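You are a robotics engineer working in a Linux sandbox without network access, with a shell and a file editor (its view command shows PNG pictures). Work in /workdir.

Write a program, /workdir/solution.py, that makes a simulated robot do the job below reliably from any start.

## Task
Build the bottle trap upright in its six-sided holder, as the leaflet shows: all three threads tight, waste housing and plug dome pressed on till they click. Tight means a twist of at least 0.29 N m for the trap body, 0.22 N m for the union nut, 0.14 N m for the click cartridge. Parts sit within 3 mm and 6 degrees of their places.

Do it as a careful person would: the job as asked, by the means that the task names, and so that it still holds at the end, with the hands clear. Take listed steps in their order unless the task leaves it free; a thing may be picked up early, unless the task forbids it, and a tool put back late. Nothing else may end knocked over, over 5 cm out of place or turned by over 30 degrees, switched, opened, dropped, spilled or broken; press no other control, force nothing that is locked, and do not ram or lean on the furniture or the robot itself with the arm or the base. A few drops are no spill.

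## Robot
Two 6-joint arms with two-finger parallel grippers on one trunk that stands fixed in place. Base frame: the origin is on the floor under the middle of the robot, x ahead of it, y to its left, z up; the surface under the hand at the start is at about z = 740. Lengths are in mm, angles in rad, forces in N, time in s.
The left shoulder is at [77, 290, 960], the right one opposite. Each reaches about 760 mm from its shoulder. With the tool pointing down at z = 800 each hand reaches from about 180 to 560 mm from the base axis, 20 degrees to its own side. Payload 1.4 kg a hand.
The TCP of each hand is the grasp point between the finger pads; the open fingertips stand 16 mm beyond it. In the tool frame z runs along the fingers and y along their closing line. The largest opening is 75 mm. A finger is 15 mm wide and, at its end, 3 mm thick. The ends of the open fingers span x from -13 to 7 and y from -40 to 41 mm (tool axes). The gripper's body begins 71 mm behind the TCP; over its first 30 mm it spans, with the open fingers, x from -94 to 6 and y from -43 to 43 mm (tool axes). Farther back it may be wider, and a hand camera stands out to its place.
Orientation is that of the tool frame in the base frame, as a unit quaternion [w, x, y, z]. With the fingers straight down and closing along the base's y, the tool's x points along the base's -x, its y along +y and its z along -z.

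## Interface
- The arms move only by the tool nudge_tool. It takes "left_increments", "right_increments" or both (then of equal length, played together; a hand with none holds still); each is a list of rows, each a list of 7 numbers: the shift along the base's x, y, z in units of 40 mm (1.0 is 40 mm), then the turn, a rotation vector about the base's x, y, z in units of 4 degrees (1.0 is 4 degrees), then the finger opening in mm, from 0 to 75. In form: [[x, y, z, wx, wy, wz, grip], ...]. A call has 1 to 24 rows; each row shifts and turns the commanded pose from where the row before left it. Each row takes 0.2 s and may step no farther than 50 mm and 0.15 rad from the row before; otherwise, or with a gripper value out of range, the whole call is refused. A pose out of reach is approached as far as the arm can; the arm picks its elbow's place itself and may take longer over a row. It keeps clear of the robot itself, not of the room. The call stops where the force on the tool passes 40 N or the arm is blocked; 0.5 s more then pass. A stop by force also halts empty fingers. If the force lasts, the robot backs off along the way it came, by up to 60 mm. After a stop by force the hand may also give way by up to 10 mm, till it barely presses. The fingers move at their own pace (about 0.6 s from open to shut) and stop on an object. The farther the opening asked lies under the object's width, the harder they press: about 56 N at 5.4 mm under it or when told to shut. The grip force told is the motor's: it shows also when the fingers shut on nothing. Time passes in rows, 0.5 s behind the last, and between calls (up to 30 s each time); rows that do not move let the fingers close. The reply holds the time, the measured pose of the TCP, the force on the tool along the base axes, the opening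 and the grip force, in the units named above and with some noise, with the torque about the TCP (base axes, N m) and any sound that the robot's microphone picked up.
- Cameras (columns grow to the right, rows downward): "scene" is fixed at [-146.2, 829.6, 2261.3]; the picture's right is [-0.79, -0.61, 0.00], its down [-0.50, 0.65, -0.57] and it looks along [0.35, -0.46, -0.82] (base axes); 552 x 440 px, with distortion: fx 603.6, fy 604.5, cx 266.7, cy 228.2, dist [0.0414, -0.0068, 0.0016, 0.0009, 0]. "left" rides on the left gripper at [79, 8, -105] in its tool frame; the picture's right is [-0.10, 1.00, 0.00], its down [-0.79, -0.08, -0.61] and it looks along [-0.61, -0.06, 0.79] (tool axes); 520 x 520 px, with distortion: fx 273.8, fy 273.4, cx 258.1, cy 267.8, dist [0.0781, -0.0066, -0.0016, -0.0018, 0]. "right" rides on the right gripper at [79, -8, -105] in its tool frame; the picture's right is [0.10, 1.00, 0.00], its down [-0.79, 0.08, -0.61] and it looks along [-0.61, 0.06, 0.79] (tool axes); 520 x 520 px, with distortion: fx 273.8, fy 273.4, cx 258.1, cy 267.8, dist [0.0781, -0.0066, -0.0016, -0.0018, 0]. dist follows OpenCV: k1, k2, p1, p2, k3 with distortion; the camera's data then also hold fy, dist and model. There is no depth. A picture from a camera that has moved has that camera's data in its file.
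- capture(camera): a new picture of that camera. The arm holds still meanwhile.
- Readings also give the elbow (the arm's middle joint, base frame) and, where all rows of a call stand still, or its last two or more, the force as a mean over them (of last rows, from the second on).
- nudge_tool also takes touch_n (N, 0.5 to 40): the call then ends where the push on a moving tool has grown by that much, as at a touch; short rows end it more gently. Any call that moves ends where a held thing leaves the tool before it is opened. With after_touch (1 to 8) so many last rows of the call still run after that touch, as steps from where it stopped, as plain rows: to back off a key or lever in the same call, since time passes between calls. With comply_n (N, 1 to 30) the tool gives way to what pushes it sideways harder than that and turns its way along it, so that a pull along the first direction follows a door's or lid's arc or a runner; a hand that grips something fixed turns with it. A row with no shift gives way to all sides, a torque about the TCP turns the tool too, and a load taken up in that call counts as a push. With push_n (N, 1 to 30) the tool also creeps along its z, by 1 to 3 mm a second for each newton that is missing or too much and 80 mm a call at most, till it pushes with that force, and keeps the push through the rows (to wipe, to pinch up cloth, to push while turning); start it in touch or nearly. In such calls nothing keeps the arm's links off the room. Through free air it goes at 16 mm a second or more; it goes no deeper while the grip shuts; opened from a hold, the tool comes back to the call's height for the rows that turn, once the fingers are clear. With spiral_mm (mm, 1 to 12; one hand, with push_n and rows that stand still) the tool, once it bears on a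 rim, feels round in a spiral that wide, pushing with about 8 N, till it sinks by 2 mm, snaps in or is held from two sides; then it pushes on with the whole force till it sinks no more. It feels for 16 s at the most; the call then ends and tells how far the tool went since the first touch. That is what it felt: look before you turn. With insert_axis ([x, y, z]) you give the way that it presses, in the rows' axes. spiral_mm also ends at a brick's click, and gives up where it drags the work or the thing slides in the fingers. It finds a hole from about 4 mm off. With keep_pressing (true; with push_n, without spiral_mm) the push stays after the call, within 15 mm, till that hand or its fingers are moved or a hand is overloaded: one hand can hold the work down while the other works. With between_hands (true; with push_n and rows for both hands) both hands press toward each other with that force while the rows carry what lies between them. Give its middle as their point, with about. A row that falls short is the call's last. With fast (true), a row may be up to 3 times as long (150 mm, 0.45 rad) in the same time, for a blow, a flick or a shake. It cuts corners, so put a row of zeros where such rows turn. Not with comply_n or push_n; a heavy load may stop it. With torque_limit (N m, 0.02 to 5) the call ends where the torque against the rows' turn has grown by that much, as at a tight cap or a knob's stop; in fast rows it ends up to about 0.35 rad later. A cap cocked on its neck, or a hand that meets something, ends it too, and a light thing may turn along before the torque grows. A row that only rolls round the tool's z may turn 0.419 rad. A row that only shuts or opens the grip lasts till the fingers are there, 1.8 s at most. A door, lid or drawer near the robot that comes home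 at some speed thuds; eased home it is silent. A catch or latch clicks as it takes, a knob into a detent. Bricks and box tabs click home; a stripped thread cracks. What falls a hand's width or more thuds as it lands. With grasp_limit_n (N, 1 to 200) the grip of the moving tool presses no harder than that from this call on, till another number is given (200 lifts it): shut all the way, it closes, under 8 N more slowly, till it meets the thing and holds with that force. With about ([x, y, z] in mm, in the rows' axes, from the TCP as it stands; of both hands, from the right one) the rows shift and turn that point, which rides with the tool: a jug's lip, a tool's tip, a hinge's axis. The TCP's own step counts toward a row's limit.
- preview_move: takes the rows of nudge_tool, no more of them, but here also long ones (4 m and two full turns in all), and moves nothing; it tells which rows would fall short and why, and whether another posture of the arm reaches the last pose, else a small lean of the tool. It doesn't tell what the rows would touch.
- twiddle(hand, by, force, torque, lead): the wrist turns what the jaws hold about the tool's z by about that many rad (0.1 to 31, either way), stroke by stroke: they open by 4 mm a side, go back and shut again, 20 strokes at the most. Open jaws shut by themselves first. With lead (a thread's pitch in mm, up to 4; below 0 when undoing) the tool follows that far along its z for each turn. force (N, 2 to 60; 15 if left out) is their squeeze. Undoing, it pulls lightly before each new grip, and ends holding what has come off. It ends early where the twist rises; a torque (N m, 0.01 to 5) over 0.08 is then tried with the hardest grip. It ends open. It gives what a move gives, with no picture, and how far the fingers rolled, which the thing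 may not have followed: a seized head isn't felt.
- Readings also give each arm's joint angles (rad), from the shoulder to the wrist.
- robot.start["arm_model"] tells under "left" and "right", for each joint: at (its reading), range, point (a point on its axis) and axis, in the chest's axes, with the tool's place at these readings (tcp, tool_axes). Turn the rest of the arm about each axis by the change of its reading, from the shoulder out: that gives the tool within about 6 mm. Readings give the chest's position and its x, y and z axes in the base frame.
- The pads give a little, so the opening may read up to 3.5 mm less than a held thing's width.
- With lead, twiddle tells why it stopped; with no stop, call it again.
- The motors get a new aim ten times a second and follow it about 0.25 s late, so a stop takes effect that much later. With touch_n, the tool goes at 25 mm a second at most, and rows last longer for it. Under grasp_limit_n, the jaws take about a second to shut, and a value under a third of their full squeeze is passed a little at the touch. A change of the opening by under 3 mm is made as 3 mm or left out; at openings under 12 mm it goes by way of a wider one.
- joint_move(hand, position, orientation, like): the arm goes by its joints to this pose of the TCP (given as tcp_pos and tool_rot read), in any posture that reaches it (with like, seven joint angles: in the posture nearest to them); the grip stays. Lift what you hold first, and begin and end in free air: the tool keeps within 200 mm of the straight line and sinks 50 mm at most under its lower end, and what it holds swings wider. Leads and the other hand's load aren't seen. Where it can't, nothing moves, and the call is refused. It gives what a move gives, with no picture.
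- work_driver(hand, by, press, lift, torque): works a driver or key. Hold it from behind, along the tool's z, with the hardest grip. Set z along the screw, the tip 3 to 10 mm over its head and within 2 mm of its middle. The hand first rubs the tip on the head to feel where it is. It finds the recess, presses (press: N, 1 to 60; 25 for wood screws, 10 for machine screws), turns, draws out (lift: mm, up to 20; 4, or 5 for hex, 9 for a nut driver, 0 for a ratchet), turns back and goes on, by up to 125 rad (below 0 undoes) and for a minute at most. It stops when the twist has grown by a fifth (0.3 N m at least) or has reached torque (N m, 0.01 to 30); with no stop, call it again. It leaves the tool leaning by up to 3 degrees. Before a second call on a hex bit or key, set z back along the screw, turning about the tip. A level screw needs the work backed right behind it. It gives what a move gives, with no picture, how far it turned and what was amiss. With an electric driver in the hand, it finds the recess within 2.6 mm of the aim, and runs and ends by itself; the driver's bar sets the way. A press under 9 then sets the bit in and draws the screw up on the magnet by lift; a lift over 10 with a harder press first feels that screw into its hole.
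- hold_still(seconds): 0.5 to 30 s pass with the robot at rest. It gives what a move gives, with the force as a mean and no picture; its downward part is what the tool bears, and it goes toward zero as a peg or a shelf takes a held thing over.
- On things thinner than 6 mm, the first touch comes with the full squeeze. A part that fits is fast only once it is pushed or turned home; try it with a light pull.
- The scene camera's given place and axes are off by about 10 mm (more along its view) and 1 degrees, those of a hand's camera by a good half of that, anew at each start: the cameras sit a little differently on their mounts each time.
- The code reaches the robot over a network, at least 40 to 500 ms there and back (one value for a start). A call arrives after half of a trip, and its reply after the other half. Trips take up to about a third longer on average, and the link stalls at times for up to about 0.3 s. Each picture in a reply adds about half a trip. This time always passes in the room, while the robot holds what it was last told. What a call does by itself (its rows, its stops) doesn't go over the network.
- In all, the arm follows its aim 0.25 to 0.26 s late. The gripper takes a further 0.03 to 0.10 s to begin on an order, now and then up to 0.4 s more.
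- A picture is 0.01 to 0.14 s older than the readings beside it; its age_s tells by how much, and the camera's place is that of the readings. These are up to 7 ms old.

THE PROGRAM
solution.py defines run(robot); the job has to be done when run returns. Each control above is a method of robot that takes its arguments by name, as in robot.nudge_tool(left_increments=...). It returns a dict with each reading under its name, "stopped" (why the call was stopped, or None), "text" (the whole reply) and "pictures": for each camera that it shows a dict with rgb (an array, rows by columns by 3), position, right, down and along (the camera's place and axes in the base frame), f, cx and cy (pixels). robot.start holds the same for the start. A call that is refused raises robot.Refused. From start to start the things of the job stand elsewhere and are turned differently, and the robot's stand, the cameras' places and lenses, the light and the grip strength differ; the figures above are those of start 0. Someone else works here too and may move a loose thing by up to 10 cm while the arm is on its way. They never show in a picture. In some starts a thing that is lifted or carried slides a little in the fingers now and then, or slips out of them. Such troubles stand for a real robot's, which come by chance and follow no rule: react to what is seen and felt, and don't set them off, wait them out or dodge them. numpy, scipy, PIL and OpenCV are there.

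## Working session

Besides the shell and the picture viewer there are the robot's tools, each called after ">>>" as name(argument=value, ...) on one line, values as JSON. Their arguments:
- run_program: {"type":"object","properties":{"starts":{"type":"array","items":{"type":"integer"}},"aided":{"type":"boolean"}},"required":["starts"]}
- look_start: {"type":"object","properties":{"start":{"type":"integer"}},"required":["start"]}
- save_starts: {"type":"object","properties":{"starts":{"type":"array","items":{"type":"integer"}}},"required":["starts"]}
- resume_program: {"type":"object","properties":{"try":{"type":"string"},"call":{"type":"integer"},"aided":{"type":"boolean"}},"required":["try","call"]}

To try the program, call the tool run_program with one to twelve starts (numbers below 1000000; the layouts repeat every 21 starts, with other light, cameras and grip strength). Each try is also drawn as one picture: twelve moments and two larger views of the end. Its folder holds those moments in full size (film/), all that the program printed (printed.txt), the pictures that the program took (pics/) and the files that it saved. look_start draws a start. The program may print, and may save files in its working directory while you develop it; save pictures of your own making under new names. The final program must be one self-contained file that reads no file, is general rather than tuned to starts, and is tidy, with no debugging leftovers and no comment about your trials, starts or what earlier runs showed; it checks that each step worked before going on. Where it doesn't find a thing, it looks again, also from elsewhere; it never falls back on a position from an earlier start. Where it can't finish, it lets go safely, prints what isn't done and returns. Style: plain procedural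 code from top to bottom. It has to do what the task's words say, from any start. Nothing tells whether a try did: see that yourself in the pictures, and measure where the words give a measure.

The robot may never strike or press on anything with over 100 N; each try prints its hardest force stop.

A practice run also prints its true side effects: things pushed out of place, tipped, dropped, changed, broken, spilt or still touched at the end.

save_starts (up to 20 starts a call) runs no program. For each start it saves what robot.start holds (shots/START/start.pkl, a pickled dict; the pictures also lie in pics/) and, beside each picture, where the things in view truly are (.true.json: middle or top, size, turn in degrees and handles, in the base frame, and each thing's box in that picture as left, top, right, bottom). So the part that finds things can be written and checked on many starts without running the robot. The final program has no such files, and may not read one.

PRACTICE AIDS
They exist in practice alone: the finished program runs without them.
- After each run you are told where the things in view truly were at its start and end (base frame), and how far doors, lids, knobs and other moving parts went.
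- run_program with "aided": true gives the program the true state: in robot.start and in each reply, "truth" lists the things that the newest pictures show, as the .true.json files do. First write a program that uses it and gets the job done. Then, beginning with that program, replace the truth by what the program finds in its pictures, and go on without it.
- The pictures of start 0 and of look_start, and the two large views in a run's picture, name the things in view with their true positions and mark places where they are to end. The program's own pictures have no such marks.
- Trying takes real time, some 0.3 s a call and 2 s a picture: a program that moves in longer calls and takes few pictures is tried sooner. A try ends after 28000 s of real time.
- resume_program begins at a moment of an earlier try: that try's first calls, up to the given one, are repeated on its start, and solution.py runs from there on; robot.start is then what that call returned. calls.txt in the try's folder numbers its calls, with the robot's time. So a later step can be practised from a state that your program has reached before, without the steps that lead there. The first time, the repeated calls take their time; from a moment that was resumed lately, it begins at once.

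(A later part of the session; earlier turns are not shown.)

```bash
cd /workdir/dev; cat src/10_math.py src/20_arm.py src/30_move.py
```

```text
"""Builds the bottle trap in its holder, step by step as the leaflet shows.

Lengths are in mm, angles in rad. A pose is a pair (place, rotation matrix) in the base frame.
"""
from types import SimpleNamespace

import cv2
import numpy as np
from scipy.spatial.distance import cdist
from scipy.spatial.transform import Rotation

TABLE = 740.0
SIDE = {"left": 1.0, "right": -1.0}
OTHER = {"left": "right", "right": "left"}
UP = np.array([0.0, 0.0, 1.0])
DOWN = np.diag([-1.0, 1.0, -1.0])
DEG = np.pi / 180
CIRCLE = np.array([[np.cos(a), np.sin(a), 0] for a in np.arange(16) * np.pi / 8])

S = SimpleNamespace()  # what the program knows about the robot and the table


class Trouble(Exception):
    """A step did not work out."""


# ---------------------------------------------------------------- geometry

def rx(a):
    c, s = np.cos(a), np.sin(a)
    return np.array([[1, 0, 0], [0, c, -s], [0, s, c]])


def ry(a):
    c, s = np.cos(a), np.sin(a)
    return np.array([[c, 0, s], [0, 1, 0], [-s, 0, c]])


def rz(a):
    c, s = np.cos(a), np.sin(a)
    return np.array([[c, -s, 0], [s, c, 0], [0, 0, 1]])


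def turn(vector):
    return cv2.Rodrigues(np.asarray(vector, float))[0]


def turn_vector(R):
    return Rotation.from_matrix(R).as_rotvec()


def norm(v):
    return np.linalg.norm(v, axis=-1)


def unit(v):
    return v / np.maximum(norm(v), 1e-9)[..., None]


def wrap(a, period=2 * np.pi):
    return (a + period / 2) % period - period / 2


def bearing(v):
    return np.arctan2(v[1], v[0])


def level(a):
    return np.array([np.cos(a), np.sin(a), 0.0])


def swing(a, b):
    """The shortest turn that takes direction a to direction b."""
    axis = np.cross(a, b)
    return turn(unit(axis) * np.arctan2(norm(axis), a @ b))


def compose(a, b):
    return a[0] + a[1] @ b[0], a[1] @ b[1]


def invert(a):
    return -a[1].T @ a[0], a[1].T


def place(pose, points):
    return np.asarray(points, float) @ pose[1].T + pose[0]


def tool(heading, tilt):
    """Fingers closing level, leaning from straight down toward the heading."""
    return rz(heading) @ ry(-tilt) @ DOWN
# ---------------------------------------------------------------- the arms

JOINT_LOW = np.array([-2.58, -1.53, 0.36, -1.535, 0.035, -2.059])
JOINT_HIGH = np.array([2.58, 2.05, 3.05, 1.535, 3.106, 2.059])
BACKLASH = 0.085 * DEG  # to either side, in the first joint
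BENT_ELBOW = 0.75  # with a straighter elbow the readings can't be trusted
UPPER_ARM, FOREARM, FOREARM_BEND = 264.0, 252.24, 0.2402
WRIST_TO_TCP = np.array([44.0, 0.0, 166.3])
# An arm's errors: joint offsets, give under weight, play of the wrist joints, the camera's mount, the arm's foot.
OFFSETS, GIVE, PLAY, MOUNT, FOOT = slice(0, 6), slice(6, 11), slice(11, 14), slice(14, 20), slice(20, 25)
ERROR_USUAL = np.r_[[0] * 6, 0.04, 0.05, 0.3, 0.5, 0.27, 0.1, 0.1, 0.25, [0] * 11] * DEG
ERROR_SPREAD = np.r_[np.array([0.6, 0.6, 0.6, 3, 3, 3, 0.06, 0.1, 0.25, 0.5, 0.3, 0.07, 0.07, 0.15]) * DEG,
                     5.5, 3.5, 5.5, [0.35 * DEG] * 3, 20, 10, 10, 0.3 * DEG, 0.3 * DEG]


def shoulder(hand):
    return np.array([60.0, 300.0 * SIDE[hand], 960.0])


def links(hand, q):
    """The places of shoulder, elbow, forearm's end and wrist, and the tool's pose."""
    s = SIDE[hand]
    column = rz(-s * q[0])
    upper = column @ ry(q[1])
    fore = upper @ ry(q[2] - np.pi / 2)
    wrist = fore @ ry(q[3] - np.pi / 2)
    R = wrist @ rx(s * (q[4] - np.pi / 2)) @ rz(s * q[5]) @ DOWN
    steps = [shoulder(hand) + 20 * column[:, 0], UPPER_ARM * upper[:, 2], fore @ [245, 0, 60], -74 * wrist[:, 2]]
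    points = np.cumsum(steps, 0)
    return points, (points[3] + R @ WRIST_TO_TCP, R)


def forward(hand, q):
    return links(hand, q)[1]


def inverse(hand, pose, loose=False):
    """The joint angles for a tool pose; None beyond the arm's length, unless loose."""
    s = SIDE[hand]
    wrist = pose[0] - pose[1] @ WRIST_TO_TCP - shoulder(hand)
    column = bearing(wrist)
    M = rz(-column) @ pose[1] @ DOWN
    pitch = np.arctan2(M[0, 2], M[2, 2])
    x = np.hypot(wrist[0], wrist[1]) - 20 + 74 * np.sin(pitch)
    z = wrist[2] + 74 * np.cos(pitch)
    c = (x * x + z * z - UPPER_ARM ** 2 - FOREARM ** 2) / (2 * UPPER_ARM * FOREARM)
    if abs(c) > 1 and not loose:
        return None
    bend = np.arccos(np.clip(c, -1, 1))
    q1 = np.arctan2(x, z) - np.arctan2(FOREARM * np.sin(bend), UPPER_ARM + FOREARM * np.cos(bend))
    q2 = bend + FOREARM_BEND
    return np.array([-s * column, q1, q2, pitch - q1 - q2 + np.pi,
                     np.pi / 2 - s * np.arcsin(np.clip(M[1, 2], -1, 1)), s * np.arctan2(M[1, 0], M[1, 1])])


def weight_torques(hand, q):
    """Roughly what the arm's own weight puts on its joints, in N m."""
    s = SIDE[hand]
    points, pose = links(hand, q)
    across = rz(-s * q[0])[:, 1]
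    masses = [(1.47, (points[0] + points[1]) / 2), (0.98, (points[1] + points[2]) / 2),
              (0.47, (points[2] + points[3]) / 2), (0.40, points[3]), (0.75, place(pose, [-36, 0, -100]))]
    axes = [across, across, across, s * unit(np.cross(across, -pose[1][:, 2])), -s * pose[1][:, 2]]
    pivots = [points[0], points[1], points[2], points[3], points[3]]
    torques = [0.0]
    for k, (axis, pivot) in enumerate(zip(axes, pivots)):
        lever = sum(m * (at - pivot) for m, at in masses[k:])
        torques.append(0.00981 * (lever[0] * axis[1] - lever[1] * axis[0]))
    return np.array(torques)


def joint_errors(torques, errors):
    play = np.r_[0, 0, 0, errors[PLAY]] * np.tanh(torques / 0.05)
    return errors[OFFSETS] + np.r_[0, errors[GIVE]] * torques + play


def foot_error(hand, errors):
    R = turn([*errors[FOOT][3:], 0])
    return errors[FOOT][:3] + shoulder(hand) - R @ shoulder(hand), R


def real_pose(hand, q, errors, torques=None):
    """Where the tool really is when the motors read these angles."""
    torques = weight_torques(hand, q) if torques is None else torques
    return compose(foot_error(hand, errors), forward(hand, q + joint_errors(torques, errors)))


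def true_pose(hand, read):
    return real_pose(hand, inverse(hand, read, loose=True), S.errors[hand])


def motor_joints(hand, pose):
    """The motor angles that really put the tool at this pose."""
    errors = S.errors[hand]
    real = inverse(hand, compose(invert(foot_error(hand, errors)), pose), loose=True)
    q = real - errors[OFFSETS]
    for _ in range(2):
        q = real - joint_errors(weight_torques(hand, q), errors)
    return q


def slack(hand, pose, elbow=BENT_ELBOW):
    """How far the nearest joint is from its limit at this pose; negative out of reach."""
    real = inverse(hand, pose)
    q = None if real is None else inverse(hand, (pose[0] - S.errors[hand][FOOT][:3], pose[1]))
    if q is None:
        return -1.0
    q = q - S.errors[hand][OFFSETS]
    return min((q - JOINT_LOW).min(), (JOINT_HIGH - q).min(), real[2] - elbow)


def mount(hand, errors=None):
    """The hand camera's pose in the tool frame, as it is given or with an arm's errors."""
    at, R = S.given_mount[hand]
    return (at, R) if errors is None else (at + errors[MOUNT][:3], turn(errors[MOUNT][3:]) @ R)
# ---------------------------------------------------------------- keeping clear of things

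# Balls (x, y, z, radius) that cover a shut finger and the rest of the hand, in the tool frame.
FINGER_BALLS = np.array([[4.5, 1.5, 13.5, 2], [-3, 1.5, 13.5, 2], [4, 2.3, 6, 2.6], [-10, 2, 6, 2.4], [4, 2.8, -3, 3], [-18, 2.8, -3, 3],
                         [3, 4, -12, 4], [-11, 4, -12, 4], [-25, 4, -12, 4], [1, 7, -26, 7], [-17, 7, -26, 7], [-36, 7, -26, 7],
                         [-2, 11, -42, 10], [-26, 11, -42, 10], [-46, 10, -30, 10], [-60, 13, -40, 15],
                         [-5, 13, -60, 13], [-36, 13, -60, 13], [-62, 13, -60, 13], [-82, 13, -66, 16]])
HAND_BALLS = np.array([[x, y, -82, 16] for x in (-9, -44, -80) for y in (-30, 0, 30)]
                      + [[-44, 0, -115, 36], [-44, 0, -160, 38], [-44, 0, -200, 40], [-80, 0, -102, 15]]
                      + [[10, 0, -124, 10], [35, 0, -122, 10], [60, 0, -120, 10]])


def hand_balls(hand, gap, spare=0.0):
    """Balls that cover a hand, with some room to spare round all but the fingers."""
    cameras = [[*(lens - 14 * axes[:, 2]), 17] for lens, axes in (mount(hand), mount(hand, S.errors[hand]))]
    fingers = [(FINGER_BALLS + [0, gap / 2, 0, 0]) * [1, side, 1, 1] for side in (1, -1)]
    return np.vstack(fingers + [np.vstack([HAND_BALLS, cameras]) + [0, 0, 0, spare]])


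def arm_balls(hand, pose, balls):
    """Balls that ride with the tool, put into the base frame, and those of the forearm and of the motor that stands out from the wrist."""
    _, elbow, forearm, wrist = links(hand, inverse(hand, pose, loose=True))[0]
    outward = unit(np.cross(np.cross(UP, wrist - shoulder(hand)), forearm - wrist))
    own = [[*at, 40] for at in np.linspace(elbow, forearm, 5)] + [[*(wrist + 63 * outward), 44]]
    return np.vstack([np.c_[place(pose, balls[:, :3]), balls[:, 3]], own])


def surroundings(blocks, table=True):
    """A function that tells how near some balls come to the table or to blocks (pose, half size, rounded or not)."""
    middles, axes = np.array([b[0][0] for b in blocks], float), np.array([b[0][1] for b in blocks])
    halves, rounded = np.array([b[1] for b in blocks], float), np.array([b[2] for b in blocks])

    def nearest(balls):
        out = np.abs((balls[:, :3] - middles[:, None]) @ axes)
        out[rounded, :, 0], out[rounded, :, 1] = norm(out[rounded, :, :2]), 0
        out -= halves[:, None]
        distance = (norm(np.maximum(out, 0)) + np.minimum(out.max(-1), 0)).min(0)
        return ((np.minimum(distance, balls[:, 2] - TABLE) if table else distance) - balls[:, 3]).min()
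    return nearest


def apart(balls, others):
    return (cdist(balls[:, :3], others[:, :3]) - others[:, 3] - balls[:, 3:]).min()


def room_for(hand):
    """A function that tells how near the arm, with what it holds, comes to anything at a pose of its tool."""
    other = OTHER[hand]
    its_balls = arm_balls(other, aim(other), hand_balls(other, S.grip[other]))
    own = hand_balls(hand, S.gap[hand])
    if hand in S.hold:
        own = np.vstack([own, part_balls(S.hold[hand].name, S.hold[hand].pose)])
    nearest = surroundings(obstacles())

    def room(pose):
        balls = arm_balls(hand, pose, own)
        return min(nearest(balls), apart(balls, its_balls) - 15)
    return room


# ---------------------------------------------------------------- moving

def read_pose(reply, hand):
    w, x, y, z = reply[hand + "_tool_rot"]
    return np.array(reply[hand + "_tcp_pos"], float), Rotation.from_quat([x, y, z, w]).as_matrix()


def with_backlash(hand, read):
    """A read pose, turned by what the first joint's link trails its motor."""
    R = rz(S.trail[hand])
    return shoulder(hand) + R @ (read[0] - shoulder(hand)), R @ read[1]


def note(reply):
    S.reply = reply
    for hand in SIDE:
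        read = read_pose(reply, hand)
        motor = bearing(place(read, -WRIST_TO_TCP) - shoulder(hand))
        S.trail[hand] = np.clip(S.trail[hand] + S.motor.get(hand, motor) - motor, -BACKLASH, BACKLASH)
        S.motor[hand], S.read[hand], S.gap[hand] = motor, with_backlash(hand, read), reply[hand + "_finger_gap"]
    return reply


def here(hand):
    return true_pose(hand, S.read[hand])


def aim(hand):
    return true_pose(hand, S.command[hand])


def send(hand, path, make_room=True, **options):
    """Plays a path of motor poses with the grip that is set; gives the last reply. An idle hand that bars the way is parked."""
    for first in range(0, len(path), 24):
        rows = []
        for pose in path[first:first + 24]:
            before = S.command[hand]
            rows.append([*((pose[0] - before[0]) / 40), *(turn_vector(pose[1] @ before[1].T) / (4 * DEG)), S.grip[hand]])
            S.command[hand] = pose
        reply = note(S.robot.nudge_tool(**{hand + "_increments": np.array(rows).tolist()}, **options))
        ended = reply["stopped"] or "out of reach" in reply["text"]
        if ended:
            S.command[hand] = S.read[hand]
        if hand in S.hold and (S.gap[hand] < 0.3 * S.hold[hand].width or "left the tool" in reply["text"]):
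            S.lost_at, S.grip[hand] = place(here(hand), S.hold[hand].pose[0]), 75.0
            raise Trouble(f"the {S.hold.pop(hand).name} slipped out of the fingers")
        if "other arm" in reply["text"] and make_room and S.grip[OTHER[hand]]:
            park(OTHER[hand], False)
            rest = path[np.argmin([norm(pose[0] - S.read[hand][0]) + 100 * norm(turn_vector(pose[1] @ S.read[hand][1].T)) for pose in path]):]
            return send(hand, line_steps(S.command[hand], rest[0], 5) + rest[1:], False, **options)
        if ended:
            break
    return reply


def joint_steps(hand, start, goal, step=35.0):
    """Motor angles along the way from one posture to another, a row apart."""
    probe = [forward(hand, start + (goal - start) * u) for u in np.linspace(0, 1, 7)]
    length = 6 * max(max(norm(b[0] - a[0]) / step, norm(turn_vector(b[1] @ a[1].T)) / 0.125)
                     for a, b in zip(probe, probe[1:]))
    return np.linspace(start, goal, int(length) + 2)[1:]


def line_steps(start, goal, step):
    """Poses along the straight way from one pose to another."""
    shift, turning = goal[0] - start[0], turn_vector(goal[1] @ start[1].T)
    rows = int(max(norm(shift) / step, norm(turning) / 0.1)) + 1
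    return [(start[0] + shift * k / rows, turn(turning * k / rows) @ start[1]) for k in range(1, rows + 1)]


def follow(hand, poses, **options):
    return send(hand, [forward(hand, motor_joints(hand, pose)) for pose in poses], **options)


def go_straight(hand, pose, step=15.0, **options):
    return follow(hand, line_steps(aim(hand), pose, step), **options)


def shift_by(hand, shift, step=15.0, **options):
    at, R = aim(hand)
    return go_straight(hand, (at + shift, R), step, **options)


def set_grip(hand, opening, **options):
    S.grip[hand] = float(np.clip(opening, 0, 75))
    return send(hand, [S.command[hand]], **options)


def find_way(hand, start, goal):
    """Postures that lead from one to another clear of everything, or None. Trees of ways grow from both ends till they meet."""
    room_at = room_for(hand)

    def room(q):
        return room_at(real_pose(hand, q, S.errors[hand]))

    def free(a, b):
        return all(room(q) + 2 > min(25, *(there + 0.3 * norm(forward(hand, q)[0] - at) for there, at in ends))
                   for q in joint_steps(hand, a, b, 20)[::-1])

    def nearest(ways, q):
        return min(ways, key=lambda way: norm((way[-1] - q) * [2, 2, 1.5, 1, 1, 0.7]))

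    def cut_short(way):
        ahead = next(k for k in range(len(way) - 1, 0, -1) if k == 1 or free(way[0], way[k]))
        return [way[ahead]] + (cut_short(way[ahead:]) if ahead < len(way) - 1 else [])

    ends = [(room(q), forward(hand, q)[0]) for q in (start, goal)]
    if ends[1][0] < 0:
        return None
    if free(start, goal):
        return [goal]
    random, trees = np.random.default_rng(len(S.tried)), ([[start]], [[goal]])
    for k in range(900):
        spread = random.uniform(0.1, 0.4 + k / 400)
        toward = start + random.random() * (goal - start) + spread * (0.6 * random.normal(size=6) + [0, -0.8, 0, 0, 0, 0])
        way = nearest(trees[k % 2], toward)
        stop = np.clip(way[-1] + (toward - way[-1]) * random.uniform(0.2, 1), JOINT_LOW + 0.1, JOINT_HIGH - 0.1)
        if free(way[-1], stop):
            trees[k % 2].append(way + [stop])
            first, last = nearest(trees[0], stop), nearest(trees[1], stop)
            if free(first[-1], last[-1]):
                return cut_short(first + last[::-1])
    return None


def travel(hand, pose, make_room=True):
    """Takes the hand to a pose by a way that is clear; the other hand makes room if it has to."""
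    if S.grip[hand] and abs(S.grip[hand] - S.gap[hand]) > 5:
        set_grip(hand, S.grip[hand])
    for _ in range(3):
        q = inverse(hand, S.command[hand], loose=True)
        way = find_way(hand, q, motor_joints(hand, pose))
        if way is None and make_room:
            park(OTHER[hand], False)
            way = find_way(hand, q, motor_joints(hand, pose))
        if way is None:
            raise Trouble(f"no clear way for the {hand} hand")
        path = [forward(hand, step) for a, b in zip([q, *way], way) for step in joint_steps(hand, a, b)]
        if send(hand, path, make_room)["stopped"]:
            break
        miss = norm(here(hand)[0] - pose[0])
        if miss > 4.5:
            S.command[hand] = S.read[hand]
        if miss < 30:
            return go_straight(hand, pose) if miss > 4.5 else S.reply
    raise Trouble(f"the {hand} hand was stopped on its way")


def park(hand, make_room=True):
    pose = np.array([215, 470 * SIDE[hand], 1010.0]), tool(0.8 * SIDE[hand], 0.3)
    if S.watcher == hand:
        S.watcher = None
    if norm(aim(hand)[0] - pose[0]) > 25:
        travel(hand, pose, make_room)
```

```bash
cd /workdir/dev; cat src/40_see.py src/45_shapes.py src/46_parts.py
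```

```text
# ---------------------------------------------------------------- pictures

# A shut finger in the tool frame: its outline as the hand's camera sees it, and convex pieces that cover it.
FINGER = np.array([[-43.1, 1.8, -28.8], [-18.4, 0.23, -0.3], [-4.4, 0.05, 14.8], [5.7, 0.23, 15.4],
                   [6.8, 2.47, 14.9], [6.8, 7.4, -12.3], [6.95, 22.5, -48.8]])
GRIPPER_PIECES = [np.vstack([FINGER[1:6], [[6.8, 0.6, -12.3], [-29, 0.9, -12.3]]]),
                  np.vstack([FINGER[[0, 5, 6]], [[6.8, 0.6, -12.3], [-29, 0.9, -12.3], [7, 25, -75], [7, 2, -75], [-75, 2, -60]]]),
                  np.array([[7, 25, -60], [7, -40, -60], [40, 25, -110], [40, -40, -110], [-80, 25, -60], [-80, -40, -60]])]
FINGERS, COVERED = 1, 2  # marks for what hides a pixel


def given_pose(picture):
    u, _, vt = np.linalg.svd(np.array([picture["right"], picture["down"], picture["along"]], float).T)
    return np.array(picture["position"], float), u @ vt


def make_view(picture, hand=None):
    """A picture with its camera's true pose, what is hidden in it, and a store for images that are worked out from it."""
    view = SimpleNamespace(lens=picture, rgb=picture["rgb"], hand=hand, pose=given_pose(picture))
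    view.hidden, view.store = np.zeros(view.rgb.shape[:2], np.uint8), {}
    if hand:
        view.read = with_backlash(hand, compose(view.pose, invert(mount(hand))))
        view.gap = S.gap[hand]
        locate_view(view)
    return view


def planes(view):
    """The colour planes in which edges are sought."""
    if "planes" not in view.store:
        red, green, blue = np.moveaxis(16 * np.sqrt(view.rgb.astype(np.float32) + 4), 2, 0)
        view.store["planes"] = cv2.GaussianBlur(np.dstack([(red + green + blue) / 3, 1.5 * (red - green), 0.4 * (red + green) - 0.8 * blue]), (0, 0), 0.6)
    return view.store["planes"]


def locate_view(view):
    view.tool = true_pose(view.hand, view.read)
    view.pose = compose(view.tool, mount(view.hand, S.errors[view.hand]))
    view.hidden = np.zeros_like(view.hidden)
    for piece, mark in zip(GRIPPER_PIECES, (FINGERS, FINGERS, COVERED)):
        for side in (1, -1):
            hide(view, place(view.tool, (piece + [0, view.gap / 2, 0]) * [1, side, 1]), mark)


def hide_hand(view, hand, point):
    """Marks where the other hand's fingers stand in front of a point."""
    for side in (1, -1):
        pieces = [place(here(hand), (piece + [0, S.gap[hand] / 2, 0]) * [1, side, 1]) for piece in GRIPPER_PIECES]
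        if norm((pieces[0][1] - view.pose[0])[:2]) < norm((point - view.pose[0])[:2]) + 5:
            for piece in pieces:
                hide(view, piece, COVERED, 3)


def hide(view, corners, mark, margin=2):
    """Marks the part of the picture that a convex thing covers."""
    between = np.vstack([(share * corners[:, None] + (1 - share) * corners).reshape(-1, 3) for share in (0.5, 0.7, 0.9)])
    between = between[(between - view.pose[0]) @ view.pose[1][:, 2] > 12]
    if len(between):
        hull = cv2.convexHull(np.round(np.clip(pixels(view, between), -3000, 3000)).astype(np.int32))
        cv2.fillConvexPoly(view.hidden, hull, mark)
        cv2.polylines(view.hidden, [hull], True, mark, 2 * margin)


def look(camera):
    picture = S.robot.capture(camera=camera)["pictures"][camera]
    return make_view(picture, camera if camera in SIDE else None)


def lens_pixels(lens, points):
    depth = np.maximum(points[..., 2], 1e-3)
    x, y = points[..., 0] / depth, points[..., 1] / depth
    k1, k2, p1, p2 = lens.get("dist", [0] * 4)[:4]
    r2 = np.minimum(x * x + y * y, 4)
    k = 1 + k1 * r2 + k2 * r2 * r2
    return np.stack([lens["f"] * (x * k + 2 * p1 * x * y + p2 * (r2 + 2 * x * x)) + lens["cx"],
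                     lens.get("fy", lens["f"]) * (y * k + p1 * (r2 + 2 * y * y) + 2 * p2 * x * y) + lens["cy"]], -1)


def pixels(view, points):
    return lens_pixels(view.lens, (np.asarray(points, float) - view.pose[0]) @ view.pose[1])


def sample(image, uv, blend=cv2.INTER_LINEAR):
    """The image at a grid or list of pixel places; zero outside."""
    if uv.ndim == 2:
        return sample(image, uv[None], blend)[0]
    return cv2.remap(image, np.clip(uv.astype(np.float32), -9, 9999), None, blend)


def in_sight(view, uv, between=False):
    """Which pixel places are in the picture and not hidden; the fingers don't hide what is between them."""
    height, width = view.hidden.shape
    within = (np.abs(uv[..., 0] - width / 2) < width / 2 - 5) & (np.abs(uv[..., 1] - height / 2) < height / 2 - 5)
    return within & (sample(view.hidden, uv, cv2.INTER_NEAREST) <= FINGERS * between)


def trace(view, outline, pose):
    """An outline's points that a picture shows: in space, in pixels, their normals, and if they lie between the fingers."""
    points, tangents = outline(place(invert(pose), view.pose[0]))
    points = np.vstack([place(pose, points), view.pose[0] - view.pose[1][:, 2]])
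    between = np.abs((points - view.tool[0]) @ view.tool[1][:, 1]) < view.gap / 2 + 1 if view.hand else np.zeros(len(points), bool)
    uv = pixels(view, points)
    seen = in_sight(view, uv, between) & ((points - view.pose[0]) @ view.pose[1][:, 2] > 20)
    along = unit(pixels(view, points[seen] + 0.05 * tangents[seen[:-1]] @ pose[1].T) - uv[seen])
    return points[seen], uv[seen], along[:, ::-1] * [-1, 1], between[seen]


def find_edges(view, uv, normals, reach, colour=None, between=np.zeros(1, bool)):
    """For each point, how far along its normal the best edge lies, and how clear that edge is."""
    steps = np.arange(-reach - 1.5, reach + 1.51, 0.5)
    lines = uv[:, None] + steps[None, :, None] * normals[:, None]
    along = (normals[:, ::-1] * [1, -1])[:, None]
    profile = sum(sample(planes(view), lines + k * along) for k in (-1, 0, 1)) / 3
    change = profile[:, 2:] - profile[:, :-2]
    slope = norm(change) if colour is None else np.maximum(change @ colour, 0)
    steps = steps[1:-1]
    middle = slope[:, 1:-1]
    peak = (middle >= slope[:, :-2]) & (middle > slope[:, 2:]) & in_sight(view, lines[:, 2:-2], between[:, None])
    merit = peak * np.minimum(middle, 25) ** 0.7 * np.exp(-0.5 * (steps[1:-1] / (0.6 * reach)) ** 2)
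    best = merit.argmax(1) + 1
    a, b, c = (slope[np.arange(len(uv)), best + k] for k in (-1, 0, 1))
    found = merit.max(1) > 0
    offset = steps[best] + 0.25 * (a - c) / np.minimum(a - 2 * b + c, -1e-6)
    return np.where(found, offset, 0), found * np.clip((b - 1.5) / 8, 0, 1)


def edge_terms(view, outline, pose, reach, colour=None):
    """An outline's misses in a picture, their weights, and how a shift and turn of the pose changes them."""
    points, uv, normals, between = trace(view, outline, pose)
    if not len(points):
        return np.zeros(0), np.zeros(0), np.zeros((0, 6))
    misses, weights = find_edges(view, uv, normals, reach, colour, between)
    shift = np.stack([((pixels(view, points + 0.05 * e) - uv) * normals).sum(1) / 0.05 for e in np.eye(3)], 1)
    return misses, weights, np.hstack([shift, np.cross(points - pose[0], shift)])


def sight_lines(views, point):
    """The directions in which pictures aren't trusted: where both hands see a thing, its distance from each follows from the other's picture."""
    return [unit(point - view.pose[0]) * (len({view.hand for view in views}) > 1) for view in views]


def fit_pose(views, outline, pose, spread, reaches=(6, 4, 3, 2, 1.5), colour=None, centre=None, farther=0.0):
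    """Moves a thing's pose till its outline lies on the pictures' edges.

    spread tells how far the pose may stray from centre (the first pose if left out): three shifts and
    three turns in the base axes, or their covariance. The fit's support is the share of the outline found.
    """
    centre = pose if centre is None else centre
    spread = np.asarray(spread, float)
    prior = np.eye(6 + len(views)) / 25
    prior[:6, :6] = np.diag(spread ** -2.0) if spread.ndim == 1 else np.linalg.inv(spread)
    sights, farther = sight_lines(views, pose[0]), farther + np.zeros(len(views))
    for reach in reaches:
        terms = [edge_terms(view, outline, (pose[0] + by * sight, pose[1]), reach, colour) for view, sight, by in zip(views, sights, farther)]
        misses, weights, J = (np.concatenate(t) for t in zip(*terms))
        J = np.hstack([J, np.vstack([np.outer(t[2][:, :3] @ sight, own) for t, sight, own in zip(terms, sights, np.eye(len(views)))])])
        strayed = np.r_[pose[0] - centre[0], turn_vector(pose[1] @ centre[1].T), farther]
        step = 0 * strayed
        for scale in (reach, reach / 2, reach / 3, reach / 4):
            trust = weights / (1 + ((misses - J @ step) / scale) ** 2) ** 2 / max(reach / 2, 1.0) ** 2
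            information = J.T @ (J * trust[:, None])
            step = np.linalg.solve(information + prior, J.T @ (trust * misses) - prior @ strayed)
        pose, farther = (pose[0] + step[:3], turn(step[3:6]) @ pose[1]), farther + step[6:]
    hits = np.sqrt(weights) * np.exp(-0.5 * ((misses - J @ step) / 0.6) ** 2)
    by_view = np.split(hits, np.cumsum([len(t[0]) for t in terms])[:-1])
    return SimpleNamespace(pose=pose, farther=farther, information=information[:6, :6], count=len(hits), support=hits.sum() / max(len(hits), 1),
                           least=min((part.mean() for part in by_view if len(part) > 10), default=0),
                           strayed=(strayed + step) @ prior @ (strayed + step))


def edge_maps(view, blur):
    """How clear an edge there is at each pixel, for eight directions, stacked into one image; clutter counts against it."""
    if blur not in view.store:
        gx, gy = (cv2.Sobel(planes(view), cv2.CV_32F, k, 1 - k, scale=1 / 8) for k in (1, 0))
        xx, xy, yy = (gx * gx).sum(2), (gx * gy).sum(2), (gy * gy).sum(2)
        angle = np.arctan2(2 * xy, xx - yy) / 2
        slope = np.sqrt(np.hypot(2 * xy, xx - yy))
        grid = np.dstack(np.meshgrid(*(np.arange(n, dtype=np.float32) for n in slope.shape[::-1])))
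        across = np.dstack([np.cos(angle), np.sin(angle)])
        crest = slope >= np.maximum(sample(slope, grid + across), sample(slope, grid - across))
        clear = crest * np.sqrt(np.clip((slope - 1.5) / 7, 0, 1))
        maps = [clear * np.cos(angle - k * np.pi / 8) ** 12 for k in range(8)]
        maps = [np.minimum(2.5 * blur * cv2.GaussianBlur(m, (0, 0), blur), 1) for m in np.float32(maps)]
        view.store[blur] = np.uint8(np.vstack([120 * (m + 1 - 0.7 * cv2.blur(m, (21, 21))) + 0.5 for m in maps]))
    return view.store[blur]


def scan(view, outline, pose, shifts, blur=1.0):
    """For each shift of a thing, how much of its outline then lies on edges: the sum, and how many points show."""
    points, _, normals, between = trace(view, outline, pose)
    if not len(points):
        return np.zeros(len(shifts)), np.zeros(len(shifts))
    uv = lens_pixels(view.lens, np.float32((points - view.pose[0]) @ view.pose[1]) + np.float32(shifts @ view.pose[1])[:, None])
    seen = in_sight(view, uv, between)
    uv[..., 1] += view.hidden.shape[0] * (np.round(np.arctan2(normals[:, 1], normals[:, 0]) * 8 / np.pi) % 8)
    return (sample(edge_maps(view, blur), uv) * seen).sum(1) / 120 - seen.sum(1), seen.sum(1)


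def peaks(scores, places, apart, count):
    """The indices of the best scores whose places lie apart."""
    scores, found = np.array(scores, float), []
    while len(found) < count and scores.max() > -np.inf:
        found.append(scores.argmax())
        scores[norm(places - places[found[-1]]) < apart] = -np.inf
    return found


def freeze(outline, pose, views):
    """An outline that stays as the cameras see it at this pose."""
    eyes = np.array([place(invert(pose), view.pose[0]) for view in views])
    shown = [outline(eye) for eye in eyes]
    return lambda eye: shown[norm(eyes - eye).argmin()]


def locate(views, outline, guesses, spread):
    """Finds a thing within twice the spread (a covariance) of one of some guessed poses; the first is the likeliest."""
    sizes, axes = np.linalg.eigh(spread[:3, :3])
    pixel = min(norm(guesses[0][0] - view.pose[0]) / view.lens["f"] for view in views)
    for blur in (1.0, 1.5, 2.2, 3.2):
        step = 1.4 * blur * pixel
        counts = (2 * np.sqrt(sizes) / step).astype(int)
        if np.prod(2 * counts + 1) < min(5000, 15000 / len(guesses)):
            break
    shifts = np.stack(np.meshgrid(*(np.arange(-n, n + 1) * step for n in counts)), -1).reshape(-1, 3) @ axes.T
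    penalty = 0.01 * (shifts @ np.linalg.inv(spread[:3, :3]) * shifts).sum(1)
    finds = []
    for guess in guesses:
        frozen = freeze(outline, guess, views)
        total, count = np.sum([scan(view, frozen, guess, shifts - np.outer(shifts @ sight, sight), blur)
                               for view, sight in zip(views, sight_lines(views, guess[0]))], 0)
        scores = total / max(count.max(), 1) - penalty
        finds += [(scores[k], guess, frozen, shifts[k], max(count.max(), 1)) for k in peaks(scores, shifts, 2.5 * step, 3)]
    fits = []
    for _, guess, frozen, shift, count in sorted(finds, key=lambda find: -find[0])[:min(2 + len(guesses), 8)]:
        fit = fit_pose(views, frozen, (guess[0] + shift, guess[1]), spread, (2 + 2 * blur, 3, 2, 1.5), centre=guess)
        fits.append((fit.support * min(fit.count / count + 0.2, 1) - 0.01 * fit.strayed + 0.02 * (guess is guesses[0]), fit, guess))
    _, fit, guess = max(fits, key=lambda fit: fit[0])
    return fit_pose(views, outline, fit.pose, spread, (2, 1.5), centre=guess, farther=fit.farther)
# ---------------------------------------------------------------- turned shapes

def turned(profile, pose=(np.zeros(3), np.eye(3))):
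    """A solid of revolution from its profile: corners (radius, height, shows as a crease), counter-clockwise."""
    profile = np.array(profile, float)
    section = np.zeros((int(5 * profile[:, 1].max()) + 12, int(5 * profile[:, 0].max()) + 7), np.uint8)
    cv2.fillPoly(section, [np.round(80 * (profile[:, :2] + [0, 1])).astype(np.int32)], 1, shift=4)
    return SimpleNamespace(profile=profile, pose=pose, section=cv2.erode(section, np.ones((4, 4), np.uint8)))


def shifted(pieces, pose):
    return [SimpleNamespace(**{**vars(piece), "pose": compose(pose, piece.pose)}) for piece in pieces]


def inside(pieces, points):
    found = np.zeros(points.shape[:-1], bool)
    for piece in pieces:
        local = (points - piece.pose[0]) @ piece.pose[1]
        uv = 5 * np.stack([np.hypot(local[..., 0], local[..., 1]), local[..., 2] + 1], -1)
        found |= sample(piece.section, uv, cv2.INTER_NEAREST) > 0
    return found


def turned_edges(piece, eye, spacing):
    """Points and directions along the rims and flanks of a turned piece that may show from the eye."""
    eye = place(invert(piece.pose), eye)
    toward, far = bearing(eye), np.hypot(*eye[:2])
    corners = piece.profile[:, :2]
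    sides = np.roll(corners, -1, 0) - corners
    normals = unit(sides[:, ::-1] * [1, -1])
    points, tangents = [np.zeros((0, 3))], [np.zeros((0, 3))]
    for k, (radius, height, crease) in enumerate(piece.profile):
        if radius > 1:
            angles = np.linspace(-np.pi, np.pi, 2 * int(np.pi * radius / spacing) + 6, endpoint=False)
            sight = unit(np.c_[far * np.cos(angles) - radius, far * np.sin(angles), 0 * angles + eye[2] - height])[:, ::2]
            before, after = sight @ normals[k - 1], sight @ normals[k]
            rim = (before * after < 0) & (normals[k - 1] @ sides[k] < 0)
            shows = rim | (np.minimum(before, after) > 0.12) & bool(crease)
            ways = np.c_[np.cos(angles + toward), np.sin(angles + toward), 0 * angles][shows]
            points.append(radius * ways + [0, 0, height])
            tangents.append(np.cross(UP, ways) * np.where(before > 0, -1, 1)[shows, None])
        if normals[k, 0] > 0.05 and norm(sides[k]) > 2.5:
            cosine = (radius - normals[k, 1] * (eye[2] - height) / normals[k, 0]) / max(far, 1e-6)
            count = int(norm(sides[k]) / spacing) + 1
            for side in (1, -1) if abs(cosine) < 1 else ():
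                plane = np.array([level(toward + side * np.arccos(cosine)), UP])
                points.append((corners[k] + sides[k] * (np.arange(count)[:, None] + 0.5) / count) @ plane)
                tangents.append(np.tile(-side * unit(sides[k]) @ plane, (count, 1)))
    return place(piece.pose, np.vstack(points)), np.vstack(tangents) @ piece.pose[1].T
# ---------------------------------------------------------------- the parts, in the leaflet's order

def part(profile, grips, squeeze, mate, seat, let_go=0.0, lying=None, slope=0.0, free=0.0):
    """Describes a part.

    grips: (width, height that the fingertips go down to, distance from the axis); squeeze: the grip in N; mate: what it goes on;
    seat: its foot's height in the trap; let_go: how far above that it is let go; lying: its middle's height when it lies on its side;
    free: how far it goes down past its mate's top before the fit gets close.
    """
    radius = max(corner[0] for corner in profile)
    return SimpleNamespace(pieces=[turned(profile)], grips=[(*grip, 0)[:3] for grip in grips], squeeze=squeeze, mate=mate, seat=seat,
                           let_go=let_go, lying=lying or radius, slope=slope, free=free, height=max(corner[1] for corner in profile), radius=radius)


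PARTS = {
    "cup": part([(0, 0, 0), (22, 0, 0), (22, 14, 0), (28, 19, 0), (28, 44, 1), (24.45, 44, 0), (24.45, 57.3, 0), (23.5, 58, 0),
                 (21.25, 58, 1), (21.25, 15, 0), (0, 15, 0)], [(56, 24)], 30, "holder", 8),
    "seal": part([(25.35, 1, 0), (26.1, 0, 0), (29, 0, 0), (30, 1, 0), (30, 3, 0), (29, 4, 0), (26.1, 4, 0), (25.35, 3, 0)],
                 [(4.6, -1.5, 27.7), (4.6, -1.5, -27.7)], 12, "cup", 52, 17),
    "body": part([(26.1, 0, 1), (29.7, 0, 1), (29.7, 14, 0), (28.1, 14, 0), (28.1, 53, 1), (25, 56, 1), (20.5, 56, 0), (20.5, 70, 0),
                  (19.5, 72, 0), (17.65, 72, 1), (17.65, 20, 0), (26.1, 20, 0)], [(41, 58), (60, 9)], 40, "cup", 56, 6, 28.3, 0.04),
    "tube": part([(14, 0, 0), (15.4, 0, 0), (16, 0.8, 0), (16, 99.2, 0), (15.4, 100, 0), (14, 100, 1)], [(32, 74), (32, 15), (32, 42)], 30, "body", 84),
    "washer": part([(16.7, 0, 1), (18.9, 0, 1), (20.5, 8, 1), (16.4, 8, 1)], [(41, -2)], 22, "tube", 128, 3),
    "nut": part([(21.5, 0, 1), (25.8, 0, 1), (25.8, 21, 0), (24, 24, 1), (16.7, 24, 1), (16.7, 21, 0), (21.5, 21, 0)], [(52, 5)], 30, "tube", 116, 6, free=18),
    "housing": part([(16.5, 0, 1), (21.1, 0, 1), (21.1, 19.3, 0), (24.1, 22, 0), (24.1, 40, 0), (29, 40, 0), (29, 44, 1), (21.5, 44, 0),
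                     (21.5, 47.6, 0), (20.3, 49, 0), (18.65, 49, 1), (18.65, 20, 0), (0, 20, 0), (0, 19, 0), (16.5, 19, 0)], [(58, 33), (42, 2)], 200, "tube", 168, 1, 25.4, -0.19),
    "gasket": part([(22, 0, 0), (29, 0, 1), (29, 7, 0), (28, 8, 0), (22.8, 8, 0), (22, 7.2, 0)], [(7, 2.5, 25.5), (7, 2.5, -25.5)], 12, "housing", 212, 7.5),
    "strainer": part([(4.5, 0, 0), (16.3, 0, 0), (17.85, 1.5, 0), (17.85, 18, 0), (30, 18, 0), (29.25, 20.2, 1), (18, 22, 1),
                      (15.6, 18, 1), (15.6, 2, 0), (4.5, 2, 0)], [(60, 11), (36, 1), (5, 20, 26)], 25, "housing", 201, 12, 20, -0.58),
    "cartridge": part([(0, 0, 0), (3, 0, 0), (3.75, 1, 0), (3.75, 18, 0), (10.9, 18, 1), (10.9, 50, 1), (4.1, 50, 0), (4.1, 57.3, 0),
                       (3.3, 58, 0), (0, 58, 0)], [(22, 40), (22, 30), (22, 36)], 30, "strainer", 186, 5, free=18),
    "dome": part([(0, 0, 0), (12.3, 0, 1), (12.3, 9, 1), (29, 9, 1), (28.2, 16.4, 1), (21, 19.2, 0), (11, 21.3, 0), (0, 22, 0)],
                 [(58, 5)], 200, "cartridge", 236, 1),
}
PARTS["body"].pieces.append(turned([(13.15, 20, 0), (15.8, 20, 0), (15.8, 47, 1), (13.15, 47, 1)], (np.array([0, 0, 35.0]), ry(np.pi / 2))))
CLICKS = "housing", "dome"
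RINGS = "seal", "washer", "gasket"
LYING = "body", "cartridge"  # these are laid out on their sides
OUTLET = -84 * DEG  # the body's turn on the holder as it is put on; two turns and a little more bring its outlet to the right
CUP_FOOT = 45.0, 14.0  # across flats, height


def foot_edges(eye):
    """The edges of the cup's six-sided foot that face the eye."""
    corners = hexagon(CUP_FOOT[0])
    points, tangents = prism_edges(corners, 0, CUP_FOOT[1], eye, 3, rim_only=True)
    heights = np.arange(1.0, CUP_FOOT[1], 1.5)
    upright = np.array([[*corner, z] for corner in corners for z in heights])
    low = points[:, 2] < 1
    return np.vstack([points[low], upright]), np.vstack([tangents[low], np.tile(UP, (len(upright), 1))])


def part_outline(name, others=(), pose=(np.zeros(3), np.eye(3)), anchor=0.0, spacing=3.0):
    """The outline of a part or the holder at a pose, less what it and other parts (name, pose) hide.

    It is given about the point at the height anchor on the part's axis.
    """
    pieces = PARTS[name].pieces if name in PARTS else []
    covers = [piece for other, at in others for piece in shifted(PARTS[other].pieces, compose(invert(pose), at))]

    def solid(points):
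        found = inside([*pieces, *covers], points)
        if name == "cup":
            found |= (across_flats(points) < CUP_FOOT[0] - 0.6) & (np.abs(points[..., 2] - CUP_FOOT[1] / 2) < CUP_FOOT[1] / 2 - 0.2)
            if "holder" in S.fixed and norm((pose[0] - S.fixed["holder"][0])[:2]) < 20:
                found |= holder_solid(place(compose(invert(S.fixed["holder"]), pose), points))
        return found

    def outline(eye):
        eye = eye + anchor * UP
        curves = [turned_edges(piece, eye, spacing) for piece in pieces] or [holder_outline(eye)]
        if name == "cup":
            above = curves[0][0][:, 2] > CUP_FOOT[1] + 0.5
            curves = [(curves[0][0][above], curves[0][1][above]), foot_edges(eye)]
        points, tangents = unhidden(curves, eye, solid, 100)
        return points - anchor * UP, tangents
    return outline
```

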